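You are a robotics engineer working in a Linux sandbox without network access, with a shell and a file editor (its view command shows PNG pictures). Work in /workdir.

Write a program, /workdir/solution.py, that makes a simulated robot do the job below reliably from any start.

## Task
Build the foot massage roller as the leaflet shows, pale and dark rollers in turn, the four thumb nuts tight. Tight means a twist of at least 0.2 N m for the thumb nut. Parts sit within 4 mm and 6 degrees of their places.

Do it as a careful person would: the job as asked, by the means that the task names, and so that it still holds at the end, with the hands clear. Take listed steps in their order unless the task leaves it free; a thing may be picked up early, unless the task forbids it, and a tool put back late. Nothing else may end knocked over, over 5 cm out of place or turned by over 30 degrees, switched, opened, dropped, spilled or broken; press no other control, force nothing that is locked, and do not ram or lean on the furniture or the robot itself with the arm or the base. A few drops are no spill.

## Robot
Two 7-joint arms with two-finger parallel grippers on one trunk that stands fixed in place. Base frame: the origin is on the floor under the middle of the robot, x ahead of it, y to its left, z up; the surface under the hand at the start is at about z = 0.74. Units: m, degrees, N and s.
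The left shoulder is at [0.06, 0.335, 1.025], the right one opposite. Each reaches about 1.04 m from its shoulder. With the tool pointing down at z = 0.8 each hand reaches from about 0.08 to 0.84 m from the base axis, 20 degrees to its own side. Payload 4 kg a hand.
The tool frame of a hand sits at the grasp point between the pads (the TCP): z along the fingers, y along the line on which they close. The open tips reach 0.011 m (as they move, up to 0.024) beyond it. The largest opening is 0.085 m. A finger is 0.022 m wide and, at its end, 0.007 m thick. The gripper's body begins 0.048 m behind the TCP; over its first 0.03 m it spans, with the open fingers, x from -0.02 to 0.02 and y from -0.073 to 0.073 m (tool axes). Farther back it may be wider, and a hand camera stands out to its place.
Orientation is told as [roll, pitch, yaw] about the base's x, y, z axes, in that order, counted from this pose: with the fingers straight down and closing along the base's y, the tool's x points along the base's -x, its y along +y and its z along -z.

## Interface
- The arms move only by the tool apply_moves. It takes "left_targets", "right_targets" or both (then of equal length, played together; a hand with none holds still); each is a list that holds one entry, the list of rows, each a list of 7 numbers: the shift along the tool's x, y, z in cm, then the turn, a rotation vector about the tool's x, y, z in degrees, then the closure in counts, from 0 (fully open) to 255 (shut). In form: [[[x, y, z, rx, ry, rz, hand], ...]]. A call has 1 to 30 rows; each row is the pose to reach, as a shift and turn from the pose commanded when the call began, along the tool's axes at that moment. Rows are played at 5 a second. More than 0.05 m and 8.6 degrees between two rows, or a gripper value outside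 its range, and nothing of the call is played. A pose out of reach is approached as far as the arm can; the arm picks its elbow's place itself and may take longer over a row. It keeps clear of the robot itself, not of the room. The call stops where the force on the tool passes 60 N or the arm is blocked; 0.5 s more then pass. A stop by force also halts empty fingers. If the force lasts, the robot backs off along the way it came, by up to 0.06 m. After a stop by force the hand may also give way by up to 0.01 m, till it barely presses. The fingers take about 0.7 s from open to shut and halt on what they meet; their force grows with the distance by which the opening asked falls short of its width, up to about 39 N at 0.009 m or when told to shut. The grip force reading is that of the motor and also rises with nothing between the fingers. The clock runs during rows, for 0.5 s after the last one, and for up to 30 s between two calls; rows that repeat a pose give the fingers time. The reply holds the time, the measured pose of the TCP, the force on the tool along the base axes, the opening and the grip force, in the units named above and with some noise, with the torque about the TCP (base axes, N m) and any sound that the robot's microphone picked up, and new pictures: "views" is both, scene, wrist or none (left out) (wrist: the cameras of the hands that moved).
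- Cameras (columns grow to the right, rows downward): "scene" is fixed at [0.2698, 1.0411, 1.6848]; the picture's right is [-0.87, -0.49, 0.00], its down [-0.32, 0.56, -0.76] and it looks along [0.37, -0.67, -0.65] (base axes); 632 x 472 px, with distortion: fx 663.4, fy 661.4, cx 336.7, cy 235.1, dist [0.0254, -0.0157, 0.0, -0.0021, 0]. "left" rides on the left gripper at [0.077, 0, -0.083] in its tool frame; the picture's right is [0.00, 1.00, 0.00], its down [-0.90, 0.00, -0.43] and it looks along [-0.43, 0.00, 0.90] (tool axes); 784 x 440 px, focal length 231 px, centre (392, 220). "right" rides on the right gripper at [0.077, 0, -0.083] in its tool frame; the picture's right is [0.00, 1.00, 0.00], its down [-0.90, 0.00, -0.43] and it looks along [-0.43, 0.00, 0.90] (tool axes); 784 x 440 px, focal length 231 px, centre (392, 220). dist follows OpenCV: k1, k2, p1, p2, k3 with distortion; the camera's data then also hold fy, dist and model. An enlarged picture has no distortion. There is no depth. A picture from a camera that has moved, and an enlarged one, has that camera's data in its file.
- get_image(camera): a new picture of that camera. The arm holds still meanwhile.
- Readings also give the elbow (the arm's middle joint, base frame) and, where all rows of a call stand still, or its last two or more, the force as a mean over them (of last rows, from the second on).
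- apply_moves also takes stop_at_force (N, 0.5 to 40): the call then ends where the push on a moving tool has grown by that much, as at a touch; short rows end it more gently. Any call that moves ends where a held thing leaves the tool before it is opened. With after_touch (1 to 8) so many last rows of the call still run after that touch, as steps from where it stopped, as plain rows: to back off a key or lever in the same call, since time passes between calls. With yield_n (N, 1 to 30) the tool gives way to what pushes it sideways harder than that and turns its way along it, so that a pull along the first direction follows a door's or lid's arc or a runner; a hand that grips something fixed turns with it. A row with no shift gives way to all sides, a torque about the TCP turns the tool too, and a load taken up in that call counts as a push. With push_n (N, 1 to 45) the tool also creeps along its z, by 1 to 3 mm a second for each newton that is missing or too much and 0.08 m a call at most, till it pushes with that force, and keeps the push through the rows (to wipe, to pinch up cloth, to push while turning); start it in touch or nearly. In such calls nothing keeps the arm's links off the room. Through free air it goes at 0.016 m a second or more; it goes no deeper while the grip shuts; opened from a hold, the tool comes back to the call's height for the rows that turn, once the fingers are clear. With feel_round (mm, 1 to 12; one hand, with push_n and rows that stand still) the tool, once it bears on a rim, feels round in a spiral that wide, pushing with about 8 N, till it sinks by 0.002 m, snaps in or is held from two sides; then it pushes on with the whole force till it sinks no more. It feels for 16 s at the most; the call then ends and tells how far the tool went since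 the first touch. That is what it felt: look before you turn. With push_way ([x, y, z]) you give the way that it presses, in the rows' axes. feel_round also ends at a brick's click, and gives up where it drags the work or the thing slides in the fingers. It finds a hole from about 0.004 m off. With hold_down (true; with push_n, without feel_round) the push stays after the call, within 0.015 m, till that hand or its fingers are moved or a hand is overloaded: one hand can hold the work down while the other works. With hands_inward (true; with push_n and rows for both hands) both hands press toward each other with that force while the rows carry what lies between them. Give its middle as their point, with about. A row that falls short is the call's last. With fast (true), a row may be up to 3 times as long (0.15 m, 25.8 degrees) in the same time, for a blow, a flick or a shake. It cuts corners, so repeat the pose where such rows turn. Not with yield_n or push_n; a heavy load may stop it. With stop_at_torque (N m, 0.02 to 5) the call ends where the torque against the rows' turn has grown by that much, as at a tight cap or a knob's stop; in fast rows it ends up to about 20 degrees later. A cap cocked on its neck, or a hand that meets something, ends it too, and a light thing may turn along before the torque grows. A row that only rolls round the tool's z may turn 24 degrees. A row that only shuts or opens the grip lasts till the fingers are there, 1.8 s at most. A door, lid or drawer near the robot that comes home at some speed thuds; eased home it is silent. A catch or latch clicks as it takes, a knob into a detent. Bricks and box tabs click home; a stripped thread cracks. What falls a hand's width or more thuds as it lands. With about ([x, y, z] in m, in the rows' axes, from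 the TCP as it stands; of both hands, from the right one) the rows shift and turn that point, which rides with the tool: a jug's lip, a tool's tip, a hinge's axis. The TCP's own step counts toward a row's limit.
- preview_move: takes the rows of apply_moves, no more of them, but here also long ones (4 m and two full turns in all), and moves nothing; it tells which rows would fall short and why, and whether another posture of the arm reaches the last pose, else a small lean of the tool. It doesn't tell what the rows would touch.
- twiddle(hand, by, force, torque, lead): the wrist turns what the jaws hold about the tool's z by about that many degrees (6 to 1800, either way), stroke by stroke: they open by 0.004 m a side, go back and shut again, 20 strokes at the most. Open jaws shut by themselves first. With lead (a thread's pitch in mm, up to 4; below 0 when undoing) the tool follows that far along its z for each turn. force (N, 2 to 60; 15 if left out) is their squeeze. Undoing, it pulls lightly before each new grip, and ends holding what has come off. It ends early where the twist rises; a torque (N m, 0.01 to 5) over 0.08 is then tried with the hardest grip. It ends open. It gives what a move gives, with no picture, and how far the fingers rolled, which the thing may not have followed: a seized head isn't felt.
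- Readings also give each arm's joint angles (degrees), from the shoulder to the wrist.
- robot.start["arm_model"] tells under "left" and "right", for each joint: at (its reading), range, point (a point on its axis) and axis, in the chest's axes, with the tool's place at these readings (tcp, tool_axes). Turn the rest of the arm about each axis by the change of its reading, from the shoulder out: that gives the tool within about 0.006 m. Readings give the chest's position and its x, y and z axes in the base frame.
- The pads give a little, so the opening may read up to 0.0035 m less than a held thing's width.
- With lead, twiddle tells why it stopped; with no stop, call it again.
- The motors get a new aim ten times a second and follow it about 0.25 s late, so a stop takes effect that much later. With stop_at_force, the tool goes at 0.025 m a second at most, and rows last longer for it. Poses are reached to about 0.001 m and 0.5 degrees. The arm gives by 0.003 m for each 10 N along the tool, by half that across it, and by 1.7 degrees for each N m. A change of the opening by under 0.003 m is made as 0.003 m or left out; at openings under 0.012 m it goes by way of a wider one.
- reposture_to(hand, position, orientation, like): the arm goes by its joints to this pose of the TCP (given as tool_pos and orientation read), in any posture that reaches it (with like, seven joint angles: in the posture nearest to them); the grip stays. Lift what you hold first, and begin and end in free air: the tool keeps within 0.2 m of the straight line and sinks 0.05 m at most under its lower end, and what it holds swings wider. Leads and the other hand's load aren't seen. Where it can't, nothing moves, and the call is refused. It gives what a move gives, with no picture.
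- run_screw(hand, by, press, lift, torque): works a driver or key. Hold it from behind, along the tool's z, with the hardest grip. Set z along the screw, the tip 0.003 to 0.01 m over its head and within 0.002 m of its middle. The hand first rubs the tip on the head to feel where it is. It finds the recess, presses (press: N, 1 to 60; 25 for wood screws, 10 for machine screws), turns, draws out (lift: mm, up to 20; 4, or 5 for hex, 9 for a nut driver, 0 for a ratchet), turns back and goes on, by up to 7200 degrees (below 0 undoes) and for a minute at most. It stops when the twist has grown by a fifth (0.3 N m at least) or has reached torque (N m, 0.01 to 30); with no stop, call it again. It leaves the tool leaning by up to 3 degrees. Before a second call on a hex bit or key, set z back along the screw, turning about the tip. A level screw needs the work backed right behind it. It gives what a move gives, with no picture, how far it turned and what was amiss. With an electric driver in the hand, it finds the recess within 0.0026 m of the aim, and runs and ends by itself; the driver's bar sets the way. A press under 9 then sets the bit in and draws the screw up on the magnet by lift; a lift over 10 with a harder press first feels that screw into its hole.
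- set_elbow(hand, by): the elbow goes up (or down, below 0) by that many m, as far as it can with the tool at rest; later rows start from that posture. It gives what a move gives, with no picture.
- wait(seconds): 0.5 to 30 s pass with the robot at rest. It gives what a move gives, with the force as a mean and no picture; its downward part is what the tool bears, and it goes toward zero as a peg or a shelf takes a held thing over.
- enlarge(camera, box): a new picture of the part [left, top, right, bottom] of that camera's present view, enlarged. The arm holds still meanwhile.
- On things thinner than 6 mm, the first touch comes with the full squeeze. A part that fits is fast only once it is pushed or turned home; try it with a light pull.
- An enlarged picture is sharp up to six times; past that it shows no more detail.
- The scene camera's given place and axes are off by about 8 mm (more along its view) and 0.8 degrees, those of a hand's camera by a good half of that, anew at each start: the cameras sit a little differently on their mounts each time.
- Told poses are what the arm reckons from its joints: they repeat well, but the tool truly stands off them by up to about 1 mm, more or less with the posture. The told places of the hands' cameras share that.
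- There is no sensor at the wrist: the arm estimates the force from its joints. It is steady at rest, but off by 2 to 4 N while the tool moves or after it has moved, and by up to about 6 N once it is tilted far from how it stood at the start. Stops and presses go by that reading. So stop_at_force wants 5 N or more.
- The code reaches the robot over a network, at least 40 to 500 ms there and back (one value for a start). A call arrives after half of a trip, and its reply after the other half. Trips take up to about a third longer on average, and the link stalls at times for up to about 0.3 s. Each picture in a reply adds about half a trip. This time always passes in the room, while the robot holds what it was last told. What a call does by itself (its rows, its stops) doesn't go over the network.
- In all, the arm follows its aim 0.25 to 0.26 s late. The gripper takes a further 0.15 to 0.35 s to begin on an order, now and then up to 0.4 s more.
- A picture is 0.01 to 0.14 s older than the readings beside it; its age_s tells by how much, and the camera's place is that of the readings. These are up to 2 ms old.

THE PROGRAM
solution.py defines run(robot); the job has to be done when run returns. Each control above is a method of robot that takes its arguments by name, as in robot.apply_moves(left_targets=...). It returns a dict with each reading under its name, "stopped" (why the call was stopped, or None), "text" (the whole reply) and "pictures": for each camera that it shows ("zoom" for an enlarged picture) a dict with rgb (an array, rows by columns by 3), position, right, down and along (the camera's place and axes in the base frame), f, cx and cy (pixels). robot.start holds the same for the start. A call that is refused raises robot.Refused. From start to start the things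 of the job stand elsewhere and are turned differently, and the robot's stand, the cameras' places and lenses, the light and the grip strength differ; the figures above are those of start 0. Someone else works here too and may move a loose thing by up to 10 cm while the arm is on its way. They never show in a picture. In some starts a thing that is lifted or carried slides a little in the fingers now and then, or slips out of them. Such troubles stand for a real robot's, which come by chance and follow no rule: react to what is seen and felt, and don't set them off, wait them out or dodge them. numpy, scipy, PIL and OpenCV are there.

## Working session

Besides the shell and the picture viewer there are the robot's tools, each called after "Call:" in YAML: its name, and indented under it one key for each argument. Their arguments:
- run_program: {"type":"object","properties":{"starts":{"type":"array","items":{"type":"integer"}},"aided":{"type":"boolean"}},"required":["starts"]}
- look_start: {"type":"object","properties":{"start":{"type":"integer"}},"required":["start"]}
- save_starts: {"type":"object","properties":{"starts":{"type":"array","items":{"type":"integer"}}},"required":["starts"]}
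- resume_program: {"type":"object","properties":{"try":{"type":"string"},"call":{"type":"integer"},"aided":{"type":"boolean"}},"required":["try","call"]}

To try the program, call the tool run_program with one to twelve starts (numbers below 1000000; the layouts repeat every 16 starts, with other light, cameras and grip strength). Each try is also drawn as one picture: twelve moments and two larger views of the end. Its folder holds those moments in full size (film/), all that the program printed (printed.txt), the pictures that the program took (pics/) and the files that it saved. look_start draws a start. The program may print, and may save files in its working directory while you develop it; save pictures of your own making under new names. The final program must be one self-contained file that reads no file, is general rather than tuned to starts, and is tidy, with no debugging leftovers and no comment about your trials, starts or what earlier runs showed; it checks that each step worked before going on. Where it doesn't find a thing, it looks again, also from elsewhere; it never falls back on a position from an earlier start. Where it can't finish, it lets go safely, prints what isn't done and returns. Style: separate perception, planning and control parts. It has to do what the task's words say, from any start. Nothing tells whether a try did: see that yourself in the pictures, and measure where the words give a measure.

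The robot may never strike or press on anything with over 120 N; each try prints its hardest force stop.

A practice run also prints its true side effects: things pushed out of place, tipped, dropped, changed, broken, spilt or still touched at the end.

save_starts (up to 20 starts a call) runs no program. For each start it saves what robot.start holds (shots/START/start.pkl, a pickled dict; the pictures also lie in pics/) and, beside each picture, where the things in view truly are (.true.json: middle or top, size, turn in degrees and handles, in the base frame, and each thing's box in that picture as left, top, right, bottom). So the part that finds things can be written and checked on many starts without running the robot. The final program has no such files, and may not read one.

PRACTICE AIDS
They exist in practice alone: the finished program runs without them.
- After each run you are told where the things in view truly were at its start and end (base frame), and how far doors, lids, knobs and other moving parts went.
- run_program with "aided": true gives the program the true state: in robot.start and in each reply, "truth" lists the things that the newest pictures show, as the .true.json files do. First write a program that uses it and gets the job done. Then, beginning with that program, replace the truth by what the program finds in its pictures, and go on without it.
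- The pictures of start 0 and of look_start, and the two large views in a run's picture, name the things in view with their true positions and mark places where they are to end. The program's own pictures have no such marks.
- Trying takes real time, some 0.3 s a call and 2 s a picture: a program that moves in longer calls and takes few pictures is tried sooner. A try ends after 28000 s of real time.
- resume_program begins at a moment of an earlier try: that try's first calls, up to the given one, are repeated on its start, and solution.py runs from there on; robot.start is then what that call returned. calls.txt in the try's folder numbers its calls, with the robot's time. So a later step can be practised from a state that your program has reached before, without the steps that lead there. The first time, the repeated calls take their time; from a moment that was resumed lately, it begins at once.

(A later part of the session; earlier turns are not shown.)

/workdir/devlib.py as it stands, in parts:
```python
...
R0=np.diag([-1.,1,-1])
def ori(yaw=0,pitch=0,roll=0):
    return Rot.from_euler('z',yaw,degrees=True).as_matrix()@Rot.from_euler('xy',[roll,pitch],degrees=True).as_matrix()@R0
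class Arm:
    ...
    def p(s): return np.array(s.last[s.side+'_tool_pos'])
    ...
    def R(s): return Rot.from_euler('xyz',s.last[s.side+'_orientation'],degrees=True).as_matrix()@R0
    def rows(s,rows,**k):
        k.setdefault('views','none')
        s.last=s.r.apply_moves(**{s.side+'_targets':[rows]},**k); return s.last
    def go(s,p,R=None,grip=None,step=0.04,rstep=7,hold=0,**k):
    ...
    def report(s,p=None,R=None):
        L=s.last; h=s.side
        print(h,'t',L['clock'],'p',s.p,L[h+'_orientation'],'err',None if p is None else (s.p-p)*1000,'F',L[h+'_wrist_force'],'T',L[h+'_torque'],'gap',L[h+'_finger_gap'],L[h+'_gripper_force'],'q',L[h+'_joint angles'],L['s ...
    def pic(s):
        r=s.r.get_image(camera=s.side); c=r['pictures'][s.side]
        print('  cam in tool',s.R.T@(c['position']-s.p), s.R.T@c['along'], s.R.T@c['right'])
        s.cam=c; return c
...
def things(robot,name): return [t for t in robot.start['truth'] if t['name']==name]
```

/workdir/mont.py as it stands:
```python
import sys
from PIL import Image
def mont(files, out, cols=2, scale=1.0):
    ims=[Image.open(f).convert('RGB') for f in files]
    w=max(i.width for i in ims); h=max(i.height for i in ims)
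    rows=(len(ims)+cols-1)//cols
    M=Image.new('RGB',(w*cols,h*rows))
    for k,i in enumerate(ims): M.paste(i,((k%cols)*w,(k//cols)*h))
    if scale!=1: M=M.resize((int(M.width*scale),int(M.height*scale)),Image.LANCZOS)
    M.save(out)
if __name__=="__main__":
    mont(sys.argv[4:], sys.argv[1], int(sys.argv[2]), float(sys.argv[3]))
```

View /workdir/tmp/a.png

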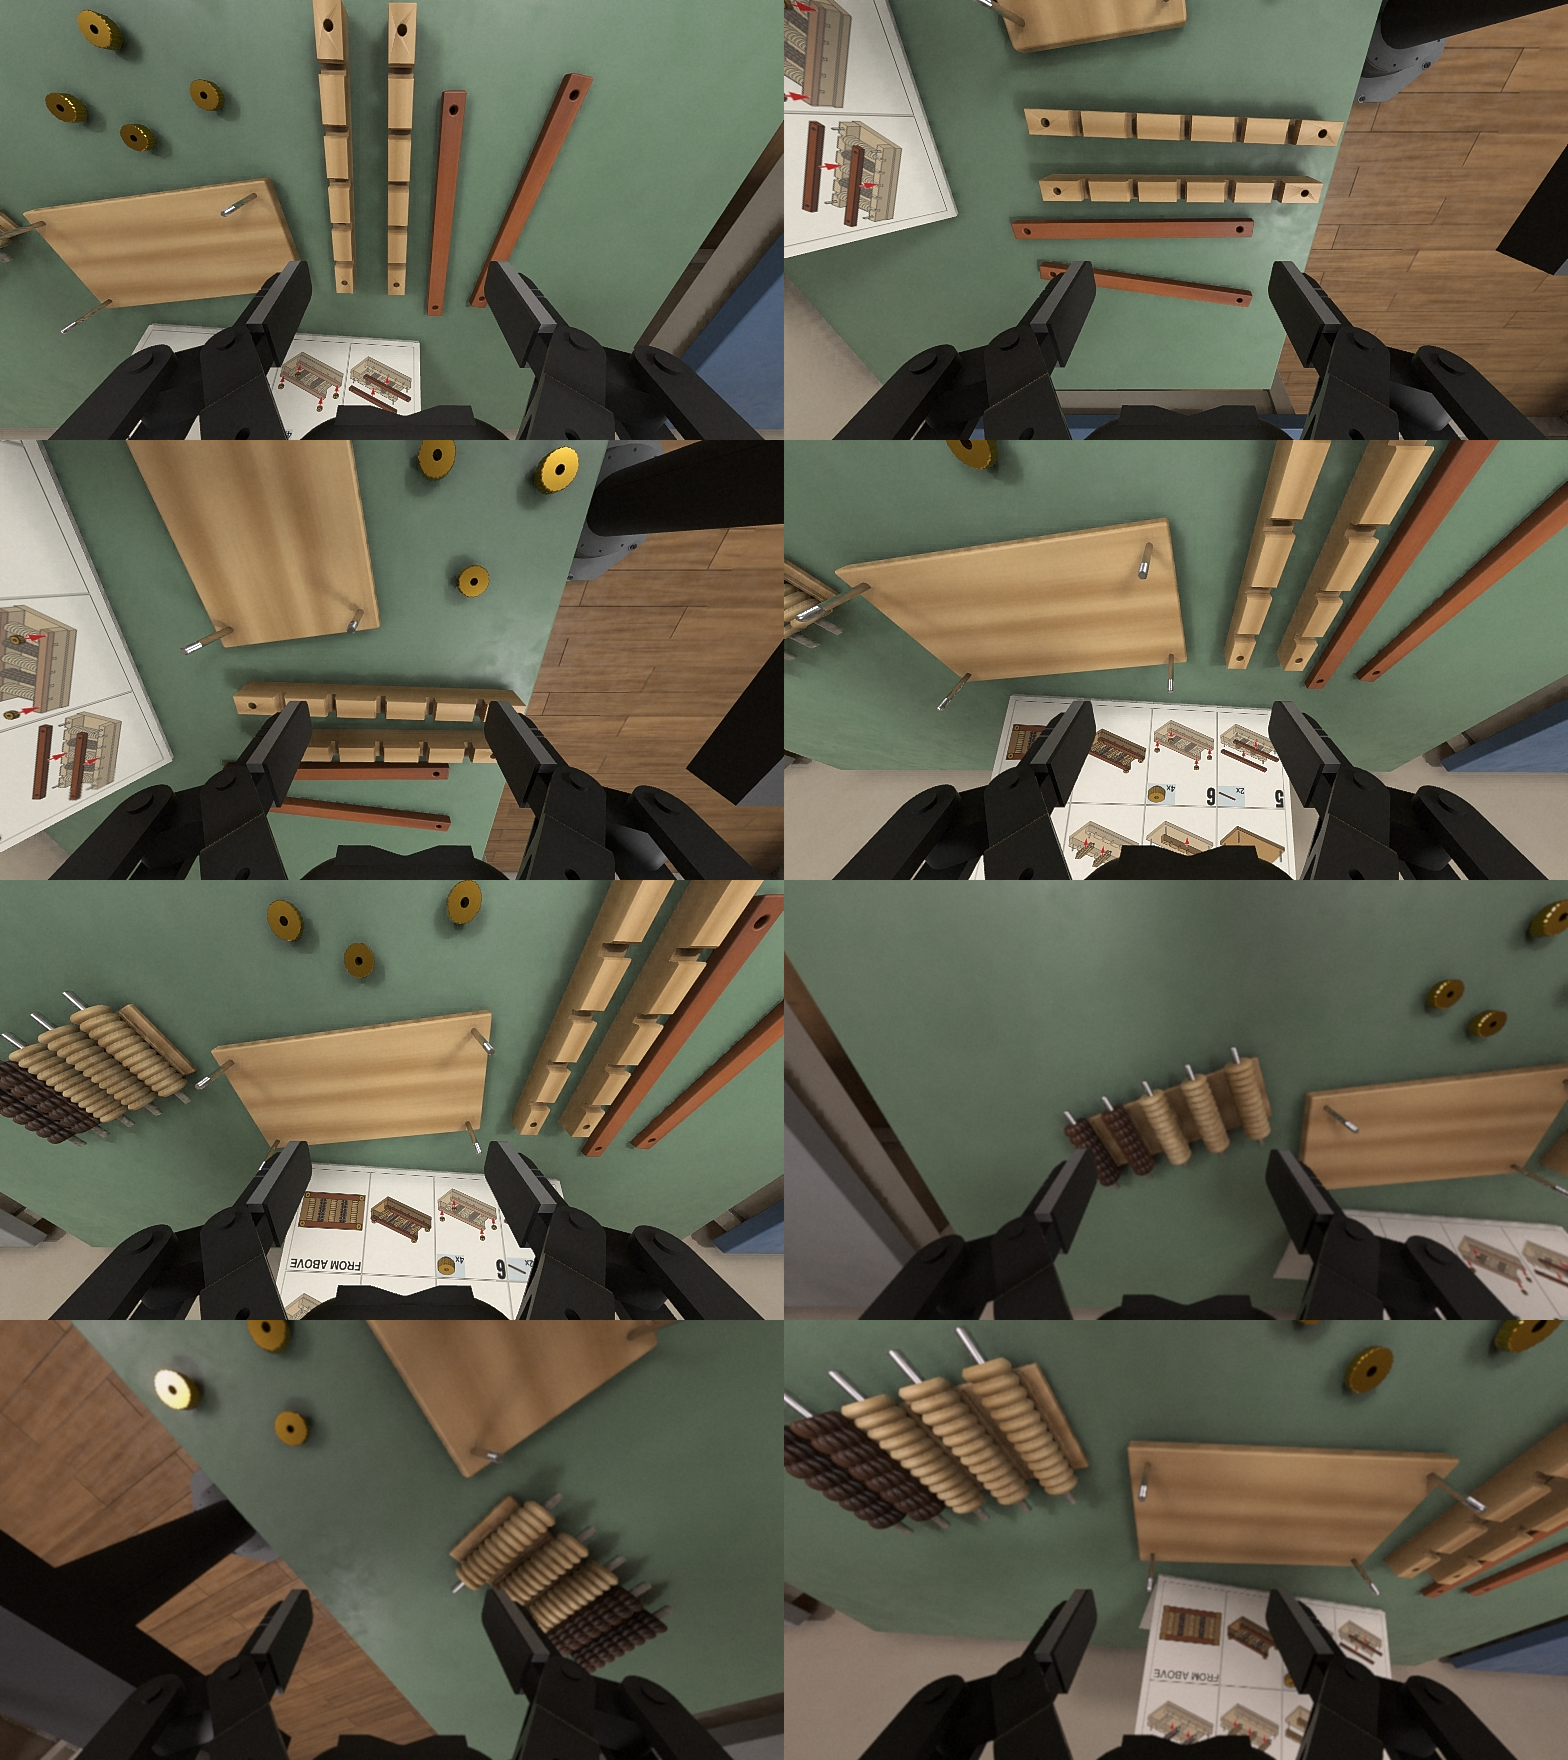

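```bash
cd /workdir; cat > tmp/fit0.py <<'EOF'
import pickle, numpy as np, cv2, json, sys
from scipy.spatial.transform import Rotation as Rot
from scipy.optimize import least_squares
from scipy import ndimage as ndi
np.set_printoptions(precision=4, suppress=True, linewidth=160)
D=pickle.load(open('runs/004_start0/data.pkl','rb'))
truth=json.load(open('shots/0/pics/000_scene.true.json'))['things']
def unit(v): return v/np.linalg.norm(v,axis=-1,keepdims=True)
class V:
    def __init__(s,c,shift=0):
        s.rgb=c['rgb'].astype(np.float32); s.p0=np.array(c['position'])+shift; R=np.array([c['right'],c['down'],c['along']]).T
        u,_,vt=np.linalg.svd(R); s.R0=u@vt; s.f0=c['f']; s.c=np.array([c['cx'],c['cy']]); s.set(np.zeros(9))
    def set(s,x):
        s.R=s.R0@Rot.from_rotvec(x[3:6]).as_matrix(); s.p=s.p0+s.R0@x[:3]; s.f=s.f0*(1+x[6]); s.off=x[7:9]
    def proj(s,P):
        q=(P-s.p)@s.R; return q[...,:2]/q[...,2:]*s.f+s.c-0.5+s.off
    def samp(s,uv):
        return cv2.remap(s.rgb,uv[...,0].astype(np.float32),uv[...,1].astype(np.float32),cv2.INTER_LINEAR,borderValue=(0,0,0))
def box(h,r,eye,step=0.005):
    core=np.array(h)-r; out=[]
    for a in range(3):
        b,c=(a+1)%3,(a+2)%3
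        for sb in(-1,1):
            for sc in(-1,1):
                if (sb*eye[b]>h[b])!=(sc*eye[c]>h[c]):
                    n=max(2,int(2*core[a]/step)); t=np.linspace(-1,1,n+2)[1:-1]
                    S=np.zeros((n,3)); S[:,a]=t; S[:,b]=sb; S[:,c]=sc
                    N=unit(np.cross(np.eye(3)[a],S*core-eye)); N*=np.sign(N[:,b]*sb+N[:,c]*sc)[:,None]
                    out.append((S,N))
    return np.vstack([o[0] for o in out]),np.vstack([o[1] for o in out])
def edges(v,P,N,rng):
    uv=v.proj(P); n=unit(v.proj(P+N*1e-4)-uv); t=np.arange(-rng-4,rng+4.01,0.5)
    G=v.samp(uv[:,None]+n[:,None]*t[None,:,None])
    g=G[...,1]-G[...,0]
    dg=ndi.gaussian_filter1d(g,2,axis=1,order=1)
    k=np.argmax(dg[:,8:-8],1)+8; i=np.arange(len(k))
    a,b,c=dg[i,k-1],dg[i,k],dg[i,k+1]; s=t[k]+0.5*np.clip(0.5*(a-c)/np.minimum(a-2*b+c,-1e-6),-1,1)
    inn,out=G[i,k-6],G[i,k+6]
    ok=(out[:,1]-out[:,0]>0.06*out[:,1])&(inn[:,0]-inn[:,1]>0.05*inn[:,0])&(inn[:,0]>45)&(out[:,1]>35)&((P-v.p)@v.R[:,2]>0.02)
    return uv+n*s[:,None],n,ok
def Rz(a): return Rot.from_euler('z',a).as_matrix()
side=sys.argv[1]; usetcp=len(sys.argv)>2
views=[]
for d in D:
    if d['side']!=side: continue
    sh=d['p']+d['R']@[0.077,0,-0.083]-d['cam']['position'] if usetcp else 0
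    views.append(V(d['cam'],sh)); views+= [V(z,sh) for z in d['zooms']]
names=['roller base','notched bar','top rail'] if side=='left' else ['roller base']
obj=[t for t in truth if t['name'] in names]
shape={'roller base':[0.145,0.075,0.008,0.002],'notched bar':[0.145,0.011,0.015,0.0003],'top rail':[0.145,0.011,0.006,0.0015]}
x=np.concatenate([np.zeros(9),[0.74]]+[shape[n] for n in names]+[[*t['centre'][:2],np.radians(t['yaw'])] for t in obj]); x0=x.copy()
no=10+4*len(names)
def world(x,k,S,N):
    sh=x[10+4*names.index(obj[k]['name']):][:4]; p=x[no+3*k:][:3]; R=Rz(p[2])
    return (S*(sh[:3]-sh[3])+N*sh[3])@R.T+[p[0],p[1],x[9]+sh[2]],N@R.T
for it,rng in enumerate([12,8,5,3,2,2]):
    M=[]
    for v in views:
        v.set(x[:9])
        for k,t in enumerate(obj):
            sh=x[10+4*names.index(t['name']):][:4]; p=x[no+3*k:][:3]
            S,N=box(sh[:3],sh[3],Rz(p[2]).T@(v.p-[p[0],p[1],x[9]+sh[2]]))
            if t['name']=='notched bar':
                keep=~((S[:,2]==1)&(np.abs((S[:,0]*0.145+0.024)%0.048-0.024)<0.010)); S,N=S[keep],N[keep]
            P,Nw=world(x,k,S,N); m,n,ok=edges(v,P,Nw,rng*(v.f0/231)**0.7)
            if ok.any(): M.append((v,k,S[ok],N[ok],m[ok],n[ok]))
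    sig=np.r_[[0.005]*3,[0.01]*3,1e-2 if it>2 else 1e-5,[1e-3]*2,0.003,[1e-3 if it>1 else 1e-6]*(4*len(names)),[0.01,0.01,0.05]*len(obj)]
    def res(x,split=False):
        for v in views: v.set(x[:9])
        r=[((v.proj(world(x,k,S,N)[0])-m)*n).sum(1) for v,k,S,N,m,n in M]
        return r if split else np.concatenate(r+[(x-x0)/sig])
    x=least_squares(res,x,loss='cauchy',f_scale=max(0.4,rng/5),x_scale=sig).x
    r=res(x); print(it,len(r),np.median(abs(r)),x[:3]*1000,np.degrees(x[3:6]),x[6:10])
print(x[10:no].reshape(-1,4)*1000)
for k,t in enumerate(obj): print(t['name'],t['centre'],t['yaw'],x[no+3*k:][:2],np.degrees(x[no+3*k+2]))
rs=res(x,True)
print([round(float(np.median(abs(np.concatenate([r for r,m in zip(rs,M) if m[0] is v]+[[0]])))),2) for v in views])
pickle.dump((x,),open(f'tmp/cal_{side}.pkl','wb'))
EOF
time python3 tmp/fit0.py left tcp; python3 tmp/fit0.py left; python3 tmp/fit0.py right
```

```text
0 10267 0.3667358713993541 [-3.208   3.5396  4.9038] [ 0.5346 -0.0669  0.1067] [ 0.      0.0001 -0.0001  0.7408]
1 10292 0.22613459652671214 [-3.0979  2.8747  5.8365] [ 0.3997 -0.0734  0.0767] [0.     0.0001 0.     0.7407]
2 10318 0.1506302471708498 [-2.7642  3.0263  5.6621] [ 0.3712 -0.1353  0.0375] [0.     0.     0.     0.7413]
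3 10391 0.13512451883745352 [-2.7117  2.7691  5.7913] [ 0.3473 -0.1435  0.0236] [0.0011 0.     0.     0.7409]
4 10457 0.13361109783117558 [-2.6885  2.7308  5.9263] [ 0.3461 -0.1468  0.0131] [0.0009 0.     0.     0.7409]
5 10457 0.13286648365385892 [-2.6842  2.7276  6.0042] [ 0.3477 -0.1472  0.0104] [0.0007 0.     0.     0.7409]
[[144.9239  74.9784   9.2496   4.8567]
 [144.3494  10.9802  14.3884  -0.1391]
 [144.3865  10.5603   5.4302   0.1935]]
roller base [0.767, 0.057, 0.775] -82.0 [0.7671 0.0569] -82.47016609516437
notched bar [0.675, 0.272, 0.755] -2.0 [0.675  0.2719] -2.2660229260751295
top rail [0.735, 0.387, 0.746] 1.0 [0.7351 0.3875] 0.4833337098016094
notched bar [0.678, 0.333, 0.755] -1.0 [0.6783 0.3335] -0.6477467968258355
top rail [0.72, 0.475, 0.746] -10.0 [0.7203 0.4755] -10.297771206429955
[0.11, 0.09, 0.09, 0.19, 0.13, 0.1, 0.09, 0.1, 0.15, 0.19, 0.15, 0.21, 0.1, 0.23, 0.12, 0.2, 0.13, 0.18, 0.16, 0.41, 0.11, 0.14, 0.13, 0.15, 0.11, 0.12, 0.09, 0.1, 0.17, 0.22]
0 10277 0.3776211989296716 [-3.2632  3.3303  5.1014] [ 0.5436 -0.0255  0.0709] [ 0.      0.0001 -0.0001  0.7403]
1 10276 0.2320595459826913 [-3.1863  2.6512  5.7504] [ 0.3823 -0.0278  0.0345] [0.     0.0001 0.     0.7404]
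2 10302 0.15655808287633938 [-2.7837  2.7131  5.7194] [ 0.3526 -0.1065 -0.0127] [0.     0.     0.     0.7408]
3 10338 0.13867073374317318 [-2.7177  2.48    5.9411] [ 0.3329 -0.1173 -0.0296] [0.0005 0.     0.     0.7404]
4 10390 0.13619327438672735 [-2.7029  2.4304  6.0459] [ 0.3283 -0.1188 -0.0412] [0.0004 0.     0.     0.7403]
5 10400 0.13453022238264023 [-2.7023  2.4366  6.0948] [ 0.3302 -0.1186 -0.0435] [0.0002 0.     0.     0.7403]
[[145.0061  75.0019   9.3205   4.8122]
 [144.6593  10.9983  14.5901   0.1924]
 [144.537   10.6417   5.7036   0.8007]]
roller base [0.767, 0.057, 0.775] -82.0 [0.7665 0.0578] -82.42446264721544
notched bar [0.675, 0.272, 0.755] -2.0 [0.6742 0.2729] -2.206216023440061
top rail [0.735, 0.387, 0.746] 1.0 [0.7342 0.3885] 0.5567089235946997
notched bar [0.678, 0.333, 0.755] -1.0 [0.6772 0.3345] -0.5814544572031002
top rail [0.72, 0.475, 0.746] -10.0 [0.7194 0.4765] -10.205090480259598
[0.1, 0.15, 0.1, 0.15, 0.09, 0.15, 0.14, 0.21, 0.15, 0.16, 0.11, 0.1, 0.13, 0.37, 0.12, 0.29, 0.12, 0.15, 0.13, 0.23, 0.13, 0.17, 0.1, 0.1, 0.09, 0.12, 0.12, 0.16, 0.13, 0.3]
0 1158 0.5225694459646223 [-4.2759 -0.3668  0.8619] [ 0.1755  0.2678 -0.0236] [ 0.      0.     -0.      0.7458]
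1 1144 0.1885129615556395 [-2.9431 -2.1972  3.5619] [ 0.1218 -0.027   0.0693] [ 0.     -0.     -0.      0.7426]
2 1140 0.16510270949496508 [-2.5875 -1.1918  2.8073] [ 0.2057 -0.1135  0.0006] [-0.     -0.      0.      0.7437]
3 1128 0.14929067942211913 [-2.3768 -1.0989  3.0686] [ 0.2168 -0.1663 -0.0104] [-0.0016 -0.      0.      0.7436]
4 1107 0.14570224629840256 [-2.3281 -0.9637  3.2249] [ 0.2334 -0.184  -0.0076] [-0.0026 -0.      0.      0.7437]
5 1108 0.1459920379299022 [-2.3266 -0.9729  3.3379] [ 0.2347 -0.1858 -0.006 ] [-0.003  -0.      0.      0.7436]
[[145.002   75.0023   8.1573   3.0743]]
roller base [0.767, 0.057, 0.775] -82.0 [0.7671 0.0571] -82.43021608353305
[0.14, 0.24, 0.19, 0.15, 0.08, 0.0, 0.35, 0.0, 0.11, 0.13, 0.11, 0.14, 0.15, 0.11, 0.12, 0.17, 0.14, 0.21]
real	0m13.856s
user	0m18.409s
sys	0m0.531s
```

```bash
cd /workdir; cat > tmp/rect.py <<'EOF'
import pickle, numpy as np, cv2, json
from PIL import Image
from scipy.spatial.transform import Rotation as Rot
src=open('tmp/fit0.py').read().split("side=sys.argv")[0]; exec(src)
def load(f,side='left'):
    c=json.load(open(f+'.json')); c['rgb']=np.array(Image.open(f+'.png').convert('RGB')); v=V(c); v.set(pickle.load(open(f'tmp/cal_{side}.pkl','rb'))[0][:9]); return v
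def rect(v,o,ex,ey,xr,yr,ppm,grid=5):
    xs=np.arange(xr[0],xr[1],1/ppm); ys=np.arange(yr[1],yr[0],-1/ppm)
    P=np.array(o)+xs[None,:,None]*1e-3*np.array(ex)+ys[:,None,None]*1e-3*np.array(ey)
    im=np.ascontiguousarray(v.samp(v.proj(P)).astype(np.uint8))
    for g in range(int(np.ceil(xr[0]/grid))*grid,int(xr[1]),grid):
        u=int((g-xr[0])*ppm); im[::4,u]=(0,255,255); cv2.putText(im,str(g),(u+1,10),0,0.35,(255,255,255))
    for g in range(int(np.ceil(yr[0]/grid))*grid,int(yr[1]),grid):
        w=min(int((yr[1]-g)*ppm),len(im)-1); im[w,::4]=(0,255,255); cv2.putText(im,str(g),(1,w-1),0,0.35,(255,255,255))
    return im
def stack(ims,out):
    W=1500; rows=[]; cur=[]
    for i in ims:
        if sum(c.shape[1] for c in cur)+i.shape[1]>W: rows.append(cur); cur=[]
        cur.append(i)
    rows.append(cur); H=sum(max(c.shape[0] for c in r) for r in rows); M=np.zeros((H,W,3),np.uint8); y=0
    for r in rows:
        x=0
        for c in r: M[y:y+c.shape[0],x:x+c.shape[1]]=c; x+=c.shape[1]
        y+=max(c.shape[0] for c in r)
    Image.fromarray(M).save(out)
if __name__=='__main__':
    P='runs/003_start0/pics/'
    R=Rz(np.radians(-2.206)); o=np.array([0.6742,0.2729,0.74]); ims=[]
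    ims.append(rect(load(P+'024_zoom'),o-0.011*R[:,1],R[:,0],[0,0,1],(-125,25),(0,36),10))
    ims.append(rect(load(P+'016_zoom'),o+[0,0,0.03],R[:,0],R[:,1],(-110,40),(-15,15),10))
    ims.append(rect(load(P+'014_zoom'),o+[0,0,0.03],R[:,0],R[:,1],(-148,-110),(-14,14),12))
    R=Rz(np.radians(0.557)); o=np.array([0.7342,0.3885,0.74])
    ims.append(rect(load(P+'019_zoom'),o+[0,0,0.012],R[:,0],R[:,1],(-148,-110),(-14,14),12))
    R=Rz(np.radians(-82.424)); o=np.array([0.7665,0.0578,0.74])
    for y in (-0.056,-0.058):
        ims.append(rect(load(P+'029_zoom'),o+y*R[:,1],R[:,0],[0,0,1],(-148,-118),(0,75),7))
    stack(ims,'tmp/a.png')
EOF
python3 tmp/rect.py
```

```text
(no output)
```

View /workdir/tmp/a.png

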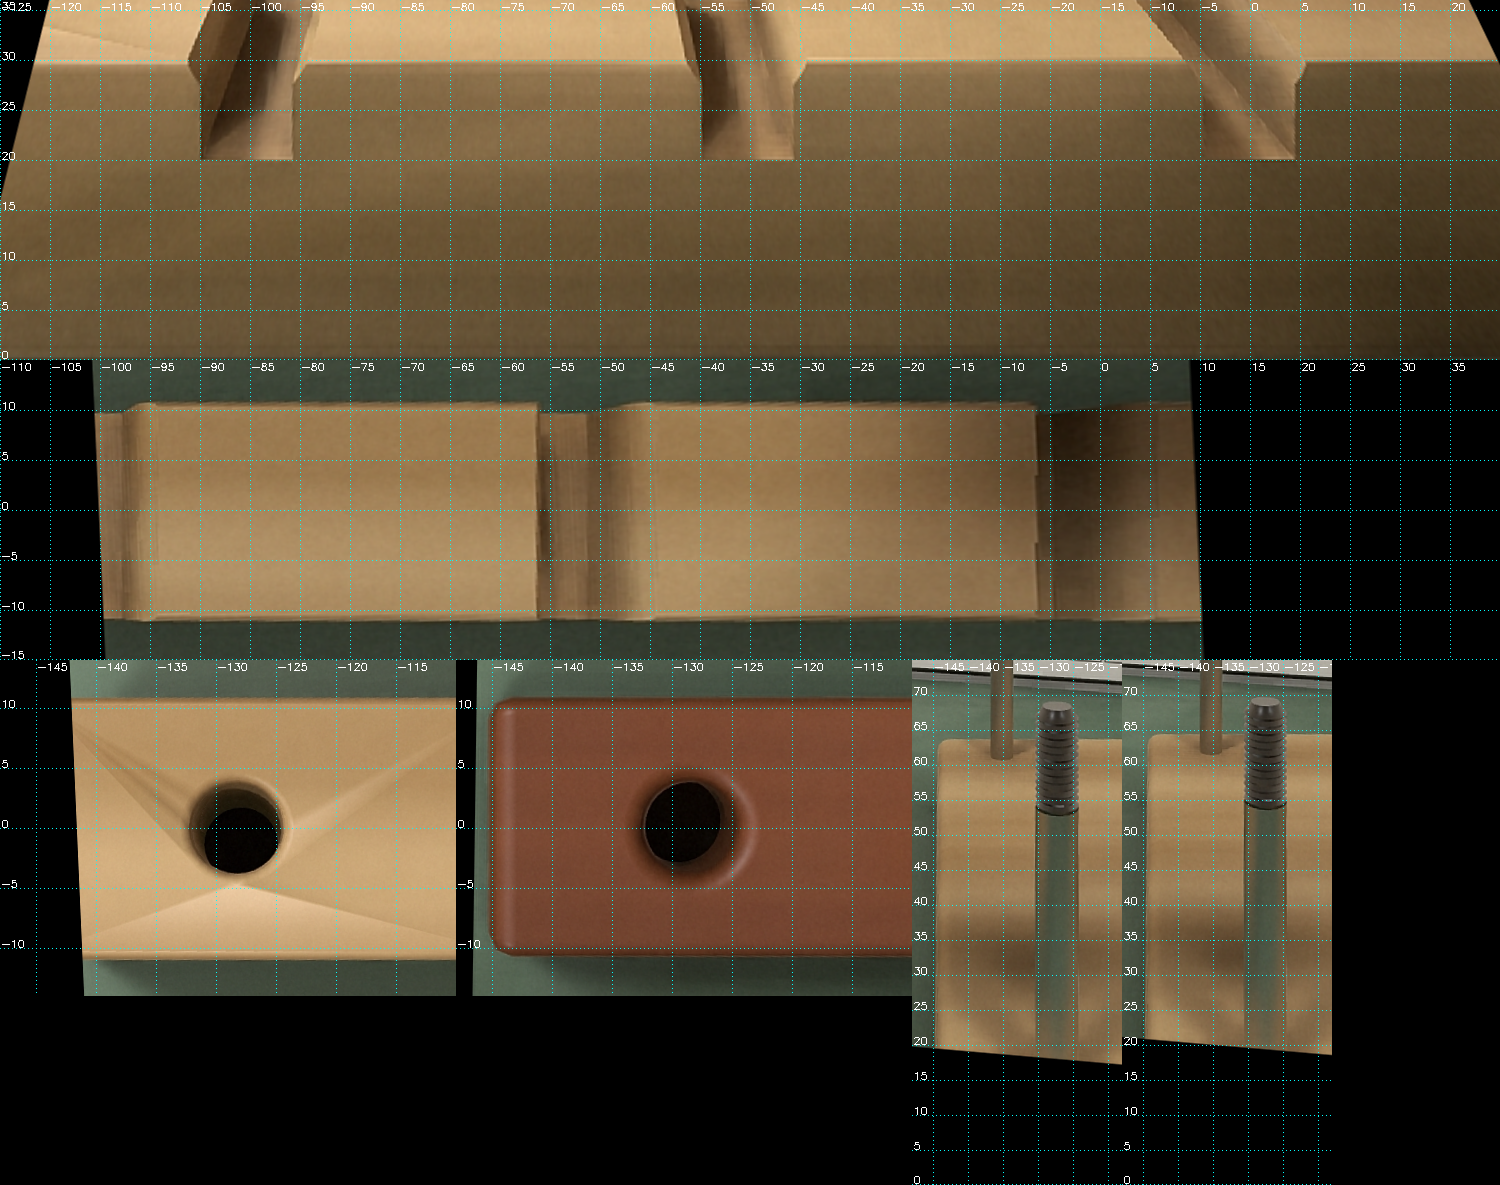

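```bash
cd /workdir; cat > tmp/rect2.py <<'EOF'
exec(open('tmp/rect.py').read().split("if __name__")[0])
xl=pickle.load(open('tmp/cal_left.pkl','rb'))[0][:9]
def vv(c):
    v=V(c); v.set(xl); return v
R=Rz(np.radians(-82.424)); o=np.array([0.7665,0.0578,0.7403]); ims=[]
for i in (5,6,7,8,9,13,14):
    for v in (vv(D[i]['zooms'][0]),vv(D[i]['cam'])):
        uv=v.proj(o+R@[-0.128,-0.058,0.07])
        if 10<uv[0]<774 and 10<uv[1]<430:
            ims.append(rect(v,o+[0,0,0.07],R[:,0],R[:,1],(-137,-119),(-67,-49),11)); break
P='runs/003_start0/pics/'
ims.append(rect(load(P+'028_left'),o-0.075*R[:,1],R[:,0],[0,0,1],(-150,-110),(-3,24),10))
ims.append(rect(load(P+'023_left'),o-0.145*R[:,0],R[:,1],[0,0,1],(-80,-40),(-3,24),10))
R=Rz(np.radians(-68)); o=np.array([0.714,-0.171,0.762])
ims.append(rect(load(P+'034_zoom','right'),o,R[:,1],R[:,0],(-75,75),(-20,170),4,10))
ims.append(rect(load(P+'035_zoom','right'),o,R[:,1],R[:,0],(-70,-25),(-18,18),12))
stack(ims,'tmp/a.png')
EOF
python3 tmp/rect2.py;  P=runs/003_start0/pics; python3 mont.py tmp/b.png 2 1 $P/003_left.png $P/004_zoom.png $P/009_left.png $P/010_zoom.png
```

```text
(no output)
```

View /workdir/tmp/a.png

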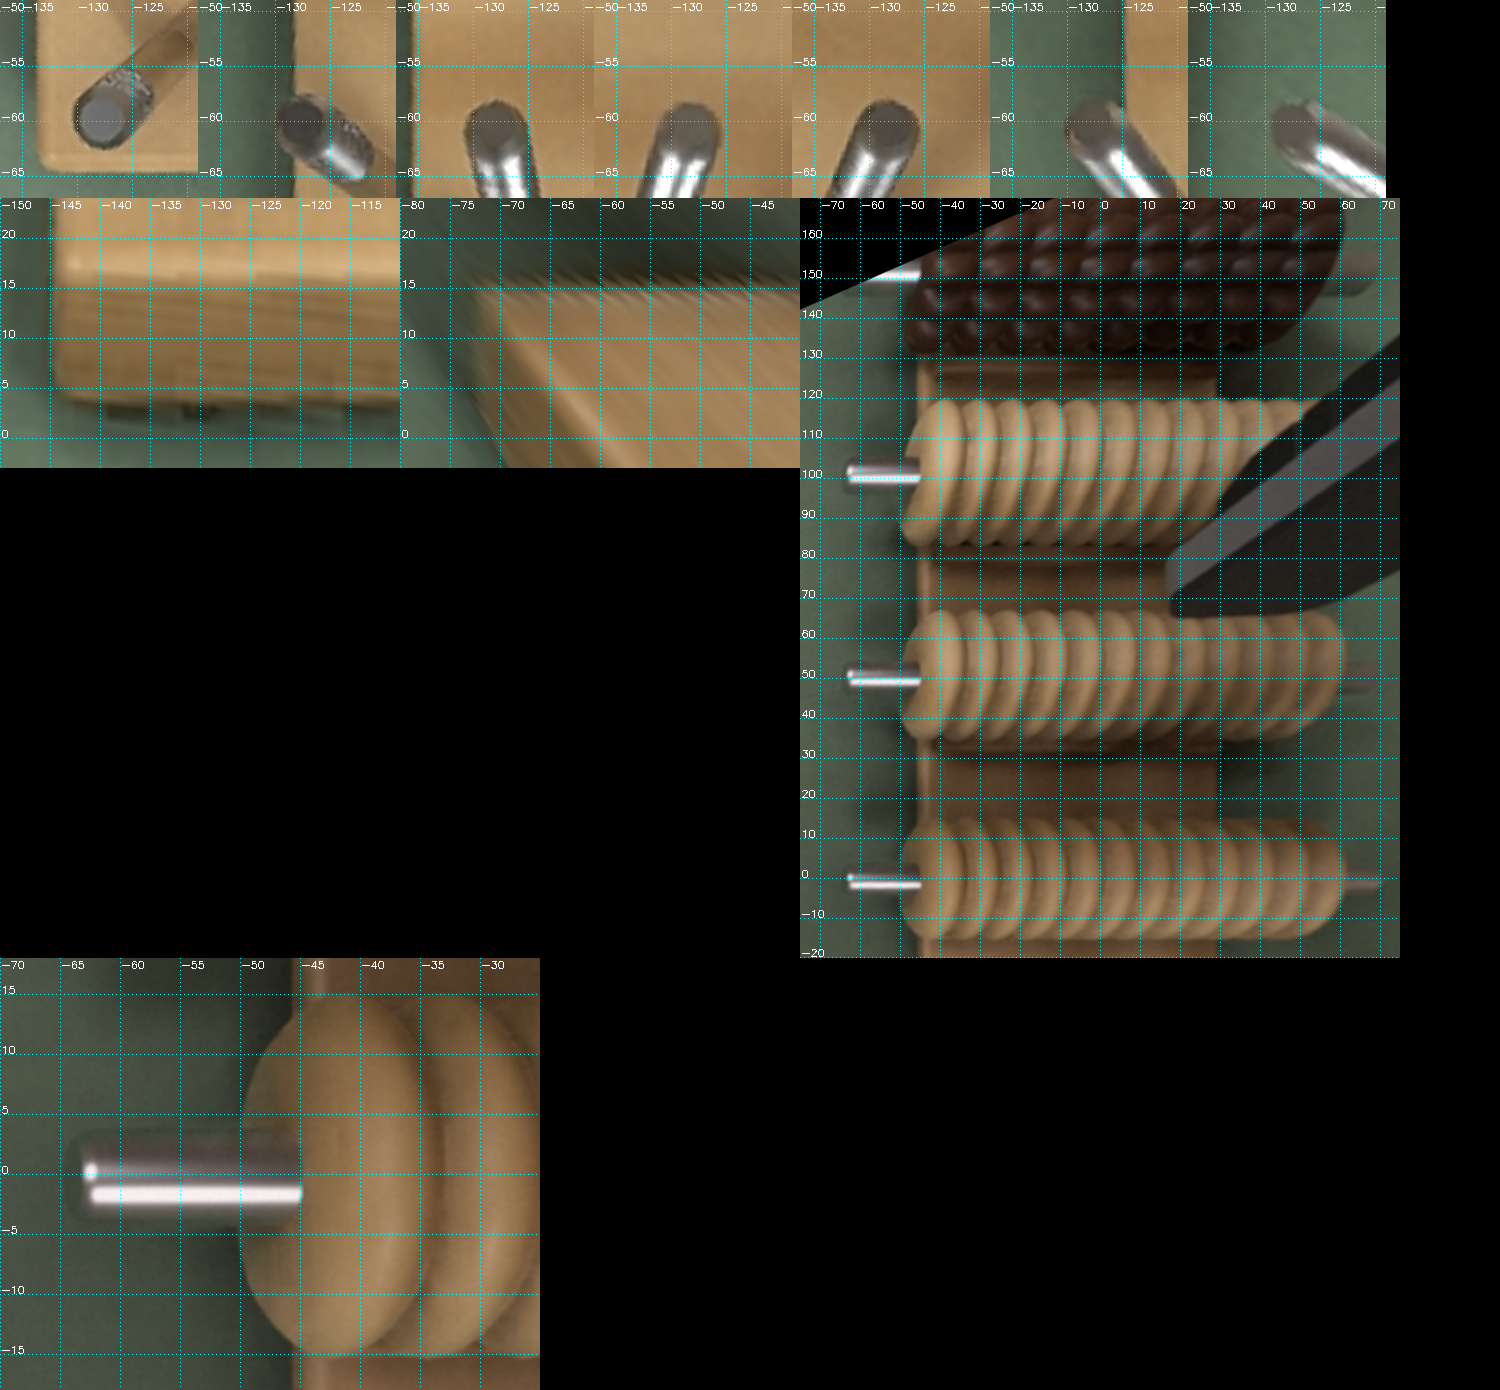

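```bash
cd /workdir; cat >> devlib.py <<'EOF'
def both(A,B,pa,Ra,pb,Rb,n,**k):
    T={}
    for S,p,R in ((A,pa,Ra),(B,pb,Rb)):
        d=S.R.T@(np.array(p)-S.p); w=Rot.from_matrix(S.R.T@R).as_rotvec(degrees=True)
        T[S.side+'_targets']=[[[*map(float,d*100*i/n),*map(float,w*i/n),S.grip] for i in range(1,n+1)]]
    k.setdefault('views','none')
    A.last=B.last=A.r.apply_moves(**T,**k); A.report(pa); B.report(pb)
def Rz(a): return Rot.from_euler('z',a,degrees=True).as_matrix()
def counts(gap): return int(round(255*(1-gap/0.085)))
EOF
cat > exp.py <<'EOF'
def run(robot):
    L=Arm(robot,'left'); Rr=Arm(robot,'right')
    b=things(robot,'roller base')[0]; c=np.array(b['centre']); B=Rz(b['yaw'])
    sl=c+B@[-0.128,-0.06,0.02]; sr=c+B@[0.128,-0.06,0.02]
    OL=ori(180,25); OR=ori(180,25)
    L.go([0.55,0.25,1.0],ori(90,12)); L.go(sl+[0,0,0.08],OL,grip=counts(0.04)); L.pic()
    Rr.go([0.55,-0.25,1.0],ori(-90,12)); Rr.go(sr+[0,0,0.08],OR,grip=counts(0.04)); Rr.pic()
    print([t for t in robot.get_image(camera='scene')['truth'] if 'base' in t['name']])
    L.go(sl,OL); Rr.go(sr,OR); L.pic()
    L.grip=Rr.grip=255
    both(L,Rr,sl,OL,sr,OR,5); L.pic()
    both(L,Rr,sl+[-0.03,0,0],OL,sr+[-0.03,0,0],OR,6)
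    both(L,Rr,sl+[-0.062,0,0],OL,sr+[-0.062,0,0],OR,6); L.pic()
    L.grip=Rr.grip=counts(0.04)
    both(L,Rr,L.p,OL,Rr.p,OR,4)
    both(L,Rr,L.p+[0,0,0.1],OL,Rr.p+[0,0,0.1],OR,4); L.pic(); Rr.pic()
    for g in (0,40,80,120,160,200,230,255):
        L.go(L.p,OL,grip=g,hold=3); L.pic()
EOF
cat devlib.py exp.py > solution.py
```

```text
(no output)
```

Call:
run_program:
  starts: [8]
  aided: true

```text
start 8: the program crashed; ended at 16 s after 11 calls; force stops 0; side effects: none; picture: runs/005_start8/film.png
truly, at the start (base frame, m): roller base middle [0.783, 0.034, 0.775], turned -90.0 degrees; notched bar middle [0.685, 0.224, 0.755], turned -4.0 degrees; top rail middle [0.713, 0.368, 0.746], turned 1.0 degrees; notched bar middle [0.708, 0.312, 0.755], turned -2.0 degrees; top rail middle [0.671, 0.461, 0.746], turned -16.0 degrees; ribbed roller middle [0.758, -0.177, 0.762], turned -83.0 degrees; studded roller middle [0.776, -0.326, 0.762], turned -83.0 degrees; ribbed roller middle [0.764, -0.227, 0.762], turned -83.0 degrees; studded roller middle [0.781, -0.376, 0.762], turned -83.0 degrees; ribbed roller middle [0.77, -0.276, 0.762], turned -83.0 degrees; thumb nut middle [0.599, 0.162, 0.747], turned 171.0 degrees; thumb nut middle [0.599, 0.07, 0.747], turned 147.0 degrees; thumb nut middle [0.625, -0.092, 0.747], turned 172.0 degrees; thumb nut middle [0.584, -0.037, 0.747], turned -161.0 degrees
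truly, at the end (base frame, m): roller base middle [0.783, 0.034, 0.775], turned -90.0 degrees; notched bar middle [0.685, 0.224, 0.755], turned -4.0 degrees; top rail middle [0.713, 0.368, 0.746], turned 1.0 degrees; notched bar middle [0.708, 0.312, 0.755], turned -2.0 degrees; top rail middle [0.671, 0.461, 0.746], turned -16.0 degrees; ribbed roller middle [0.758, -0.177, 0.762], turned -83.0 degrees; studded roller middle [0.776, -0.326, 0.762], turned -83.0 degrees; ribbed roller middle [0.764, -0.227, 0.762], turned -83.0 degrees; studded roller middle [0.781, -0.376, 0.762], turned -83.0 degrees; ribbed roller middle [0.77, -0.276, 0.762], turned -83.0 degrees; thumb nut middle [0.599, 0.162, 0.747], turned 171.0 degrees; thumb nut middle [0.599, 0.07, 0.747], turned 147.0 degrees; thumb nut middle [0.625, -0.092, 0.747], turned 172.0 degrees; thumb nut middle [0.584, -0.037, 0.747], turned -161.0 degrees; leaflet middle [0.98, -0.064, 0.873], turned -90.0 degrees; roller rest middle [0.77, -0.276, 0.746], turned -83.0 degrees
left t 3.2 p [0.5497 0.2498 1.0001] [0.0, 11.9, 90.0] err [-0.3 -0.2  0.1] F [1.6, -1.3, 0.3] T [0.02, 0.25, 0.15] gap 0.0852 0.1 q [-9.0, 28.2, -17.2, 80.5, -4.0, 71.1, 85.0] None
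left t 6.7 p [0.7231 0.1612 0.8757] [0.3, 25.0, 180.0] err [ 0.1 -0.8  0.7] F [0.8, -0.1, 0.2] T [-0.08, 0.12, 0.04] gap 0.0404 0.0 q [27.4, 44.8, 18.3, 79.0, -10.9, 33.6, -9.0] None
  cam in tool [ 0.0769 -0.0014 -0.0826] [-0.4298 -0.      0.903 ] [0.0006 1.     0.0003]
right t 10.8 p [ 0.4706 -0.3532  1.0243] [2.2, 8.3, -61.8] err [ -79.4 -103.2   24.3] F [1.4, 1.0, -0.8] T [-0.03, 0.25, -0.03] gap 0.0852 0.1 q [36.5, 59.5, 113.2, 91.7, -58.4, 117.4, -175.3] None
right t 12.3 p [ 0.4703 -0.3536  1.0234] [2.3, 8.5, -62.3] err [-252.7 -259.6  148.4] F [1.2, 0.5, 0.1] T [0.04, 0.22, -0.04] gap 0.0404 0.0 q [36.4, 59.5, 113.1, 91.9, -58.5, 117.4, -175.7] None
  cam in tool [ 0.0774  0.0008 -0.0833] [-0.4306 -0.001   0.9026] [-0.0014  0.9999  0.0003]
[{'name': 'roller base', 'centre': [0.783, 0.034, 0.775], 'size': [0.29, 0.15, 0.07], 'yaw': -90.0, 'tilt': 0, 'foot_top_z': [0.74, 0.81]}]
left t 14.3 p [0.7228 0.1632 0.7943] [-0.1, 25.0, 180.0] err [-0.2  1.2 -0.7] F [-0.5, -0.5, 0.1] T [0.04, -0.15, 0.16] gap 0.0404 0.2 q [26.5, 51.7, 16.4, 82.3, -12.1, 23.7, -8.8] None
right t 15.2 p [ 0.4702 -0.3534  1.0223] [2.3, 8.5, -62.3] err [-252.8 -259.4  227.3] F [-0.4, 0.7, 0.8] T [-0.03, -0.02, -0.02] gap 0.0404 0.0 q [36.4, 59.5, 113.0, 92.1, -58.5, 117.3, -175.6] None
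  cam in tool [ 0.077  -0.0012 -0.0831] [-0.43   -0.0002  0.9028] [-0.0014  1.     -0.0004]
Traceback (most recent call last):
  File "solution.py", line 61, in run
    both(L,Rr,sl,OL,sr,OR,5); L.pic()
    ~~~~^^^^^^^^^^^^^^^^^^^^
  File "solution.py", line 48, in both
    A.last=B.last=A.r.apply_moves(**T,**k); A.report(pa); B.report(pb)
                  ~~~~~~~~~~~~~~~^^^^^^^^^
Refused: row 1 steps farther than a row can; nothing moved
```

```bash
cd /workdir; D=runs/$(ls runs | tail -1); grep -v "cam in" $D/printed.txt | cut -c1-230 | head -22;  grep -o "gap [0-9.]* [0-9.]*" $D/printed.txt | tail -8; ls $D/pics/*.png | xargs -n1 basename | tr '\n' ' '
```

```text
left t 3.2 p [0.5497 0.2498 1.0001] [0.0, 11.9, 90.0] err [-0.3 -0.2  0.1] F [1.6, -1.3, 0.3] T [0.02, 0.25, 0.15] gap 0.0852 0.1 q [-9.0, 28.2, -17.2, 80.5, -4.0, 71.1, 85.0] None
left t 6.7 p [0.7231 0.1612 0.8757] [0.3, 25.0, 180.0] err [ 0.1 -0.8  0.7] F [0.8, -0.1, 0.2] T [-0.08, 0.12, 0.04] gap 0.0404 0.0 q [27.4, 44.8, 18.3, 79.0, -10.9, 33.6, -9.0] None
right t 10.8 p [ 0.4706 -0.3532  1.0243] [2.2, 8.3, -61.8] err [ -79.4 -103.2   24.3] F [1.4, 1.0, -0.8] T [-0.03, 0.25, -0.03] gap 0.0852 0.1 q [36.5, 59.5, 113.2, 91.7, -58.4, 117.4, -175.3] None
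right t 12.3 p [ 0.4703 -0.3536  1.0234] [2.3, 8.5, -62.3] err [-252.7 -259.6  148.4] F [1.2, 0.5, 0.1] T [0.04, 0.22, -0.04] gap 0.0404 0.0 q [36.4, 59.5, 113.1, 91.9, -58.5, 117.4, -175.7] None
[{'name': 'roller base', 'centre': [0.783, 0.034, 0.775], 'size': [0.29, 0.15, 0.07], 'yaw': -90.0, 'tilt': 0, 'foot_top_z': [0.74, 0.81]}]
left t 14.3 p [0.7228 0.1632 0.7943] [-0.1, 25.0, 180.0] err [-0.2  1.2 -0.7] F [-0.5, -0.5, 0.1] T [0.04, -0.15, 0.16] gap 0.0404 0.2 q [26.5, 51.7, 16.4, 82.3, -12.1, 23.7, -8.8] None
right t 15.2 p [ 0.4702 -0.3534  1.0223] [2.3, 8.5, -62.3] err [-252.8 -259.4  227.3] F [-0.4, 0.7, 0.8] T [-0.03, -0.02, -0.02] gap 0.0404 0.0 q [36.4, 59.5, 113.0, 92.1, -58.5, 117.3, -175.6] None
Traceback (most recent call last):
  File "solution.py", line 61, in run
    both(L,Rr,sl,OL,sr,OR,5); L.pic()
    ~~~~^^^^^^^^^^^^^^^^^^^^
  File "solution.py", line 48, in both
    A.last=B.last=A.r.apply_moves(**T,**k); A.report(pa); B.report(pb)
                  ~~~~~~~~~~~~~~~^^^^^^^^^
gap 0.0852 0.1
gap 0.0404 0.0
gap 0.0852 0.1
gap 0.0404 0.0
gap 0.0404 0.2
gap 0.0404 0.0
000_left.png 000_right.png 000_scene.png 004_left.png 008_right.png 009_scene.png 012_left.png 
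```

```bash
cd /workdir; python3 - <<'EOF'
import pickle
for s in range(16):
    st=pickle.load(open(f'shots/{s}/start.pkl','rb'))
    print(s,st['left_joint angles'],st['right_joint angles'],st['right_elbow'])
EOF
python3 - <<'EOF'
s=open('/workdir/exp.py').read()
s=s.replace("    L.go([0.55,0.25,1.0],ori(90,12)); L.go(","""    for A,sg in ((L,1),(Rr,-1)):
        A.last=robot.reposture_to(hand=A.side,position=[0.55,0.25*sg,1.0],orientation=[0,0,90*sg],like=[-9,30,-17,80,8,71,85]); A.report(); print(A.last['text'][:300])
    L.go(""").replace("Rr.go([0.55,-0.25,1.0],ori(-90,12)); ","")
s=s.replace("sr=c+B@[0.128,-0.06,0.02]","sr=c+B@[0.128,-0.06,0.02]")
open('/workdir/exp.py','w').write(s)
EOF
cat devlib.py exp.py > solution.py
```

```text
0 [-1.0, 17.1, -34.5, 87.4, 9.8, 78.5, 145.7] [-26.3, 32.3, -66.4, 82.1, 29.5, 84.4, 140.5] [0.253, -0.4361, 1.3839]
1 [140.7, -47.0, 83.5, 89.1, 46.9, 95.3, 125.4] [-31.5, 33.7, -69.1, 89.2, 31.8, 79.3, 139.5] [0.25, -0.4572, 1.378]
2 [-0.9, 28.4, -29.8, 83.5, 14.5, 71.9, 149.5] [-42.4, 5.0, 3.0, 93.7, -0.3, 81.3, -134.5] [0.0841, -0.3589, 1.4441]
3 [-28.5, 33.3, -68.2, 85.1, 31.0, 82.4, 139.6] [-8.7, 31.1, -46.3, 77.9, 22.3, 80.2, 142.8] [0.27, -0.37, 1.3869]
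4 [-21.4, 36.7, -67.6, 80.6, 33.8, 84.7, 135.0] [-17.7, 31.5, -55.5, 81.8, 25.9, 80.2, 141.7] [0.2629, -0.4029, 1.386]
5 [0.7, 30.2, -35.0, 73.4, 16.9, 81.5, 145.6] [-8.9, 17.5, -45.2, 83.5, 12.5, 84.1, 143.8] [0.1799, -0.3561, 1.4271]
6 [-5.1, 15.7, -37.3, 86.9, 9.6, 80.7, 147.2] [-30.2, 29.2, -67.4, 80.4, 26.8, 87.7, 144.5] [0.228, -0.4388, 1.395]
7 [-5.4, 18.9, -23.8, 81.5, 7.6, 81.1, 161.6] [-20.0, 30.5, -54.8, 85.2, 25.1, 77.3, 143.4] [0.253, -0.409, 1.3901]
8 [-0.7, 29.6, -35.4, 75.3, 17.0, 80.2, 146.1] [-50.5, 5.3, -2.8, 94.4, 0.2, 80.4, -132.3] [0.0799, -0.363, 1.4438]
9 [-3.2, 20.1, -21.8, 84.3, 7.5, 77.0, 160.9] [-29.7, 29.9, -67.9, 80.2, 27.6, 87.8, 143.7] [0.2329, -0.4399, 1.393]
10 [-7.0, 27.2, -37.8, 80.2, 16.6, 78.3, 148.9] [-13.5, 31.7, -51.4, 80.7, 24.8, 79.2, 141.7] [0.2689, -0.3881, 1.3849]
11 [-5.4, 14.6, -36.7, 85.7, 8.8, 82.5, 148.5] [-35.3, 33.7, -76.8, 84.2, 32.8, 87.6, 139.5] [0.2399, -0.4709, 1.3778]
12 [-4.0, 30.9, -41.7, 74.2, 20.2, 82.2, 143.8] [-27.2, 30.7, -67.0, 78.9, 28.0, 88.2, 142.6] [0.242, -0.4342, 1.3898]
13 [-4.4, 19.6, -22.0, 86.0, 7.4, 75.9, 161.7] [-42.6, 5.6, 3.4, 97.4, -0.4, 77.1, -133.9] [0.0871, -0.362, 1.4439]
14 [0.2, 22.9, -42.6, 81.6, 15.4, 81.4, 137.3] [-35.6, 35.7, -78.2, 86.3, 35.0, 86.1, 137.2] [0.2491, -0.4791, 1.3701]
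15 [-9.1, 31.5, -43.8, 84.1, 22.2, 73.2, 143.2] [-27.7, 30.2, -64.1, 83.9, 27.4, 82.5, 143.0] [0.2389, -0.4341, 1.3908]
```

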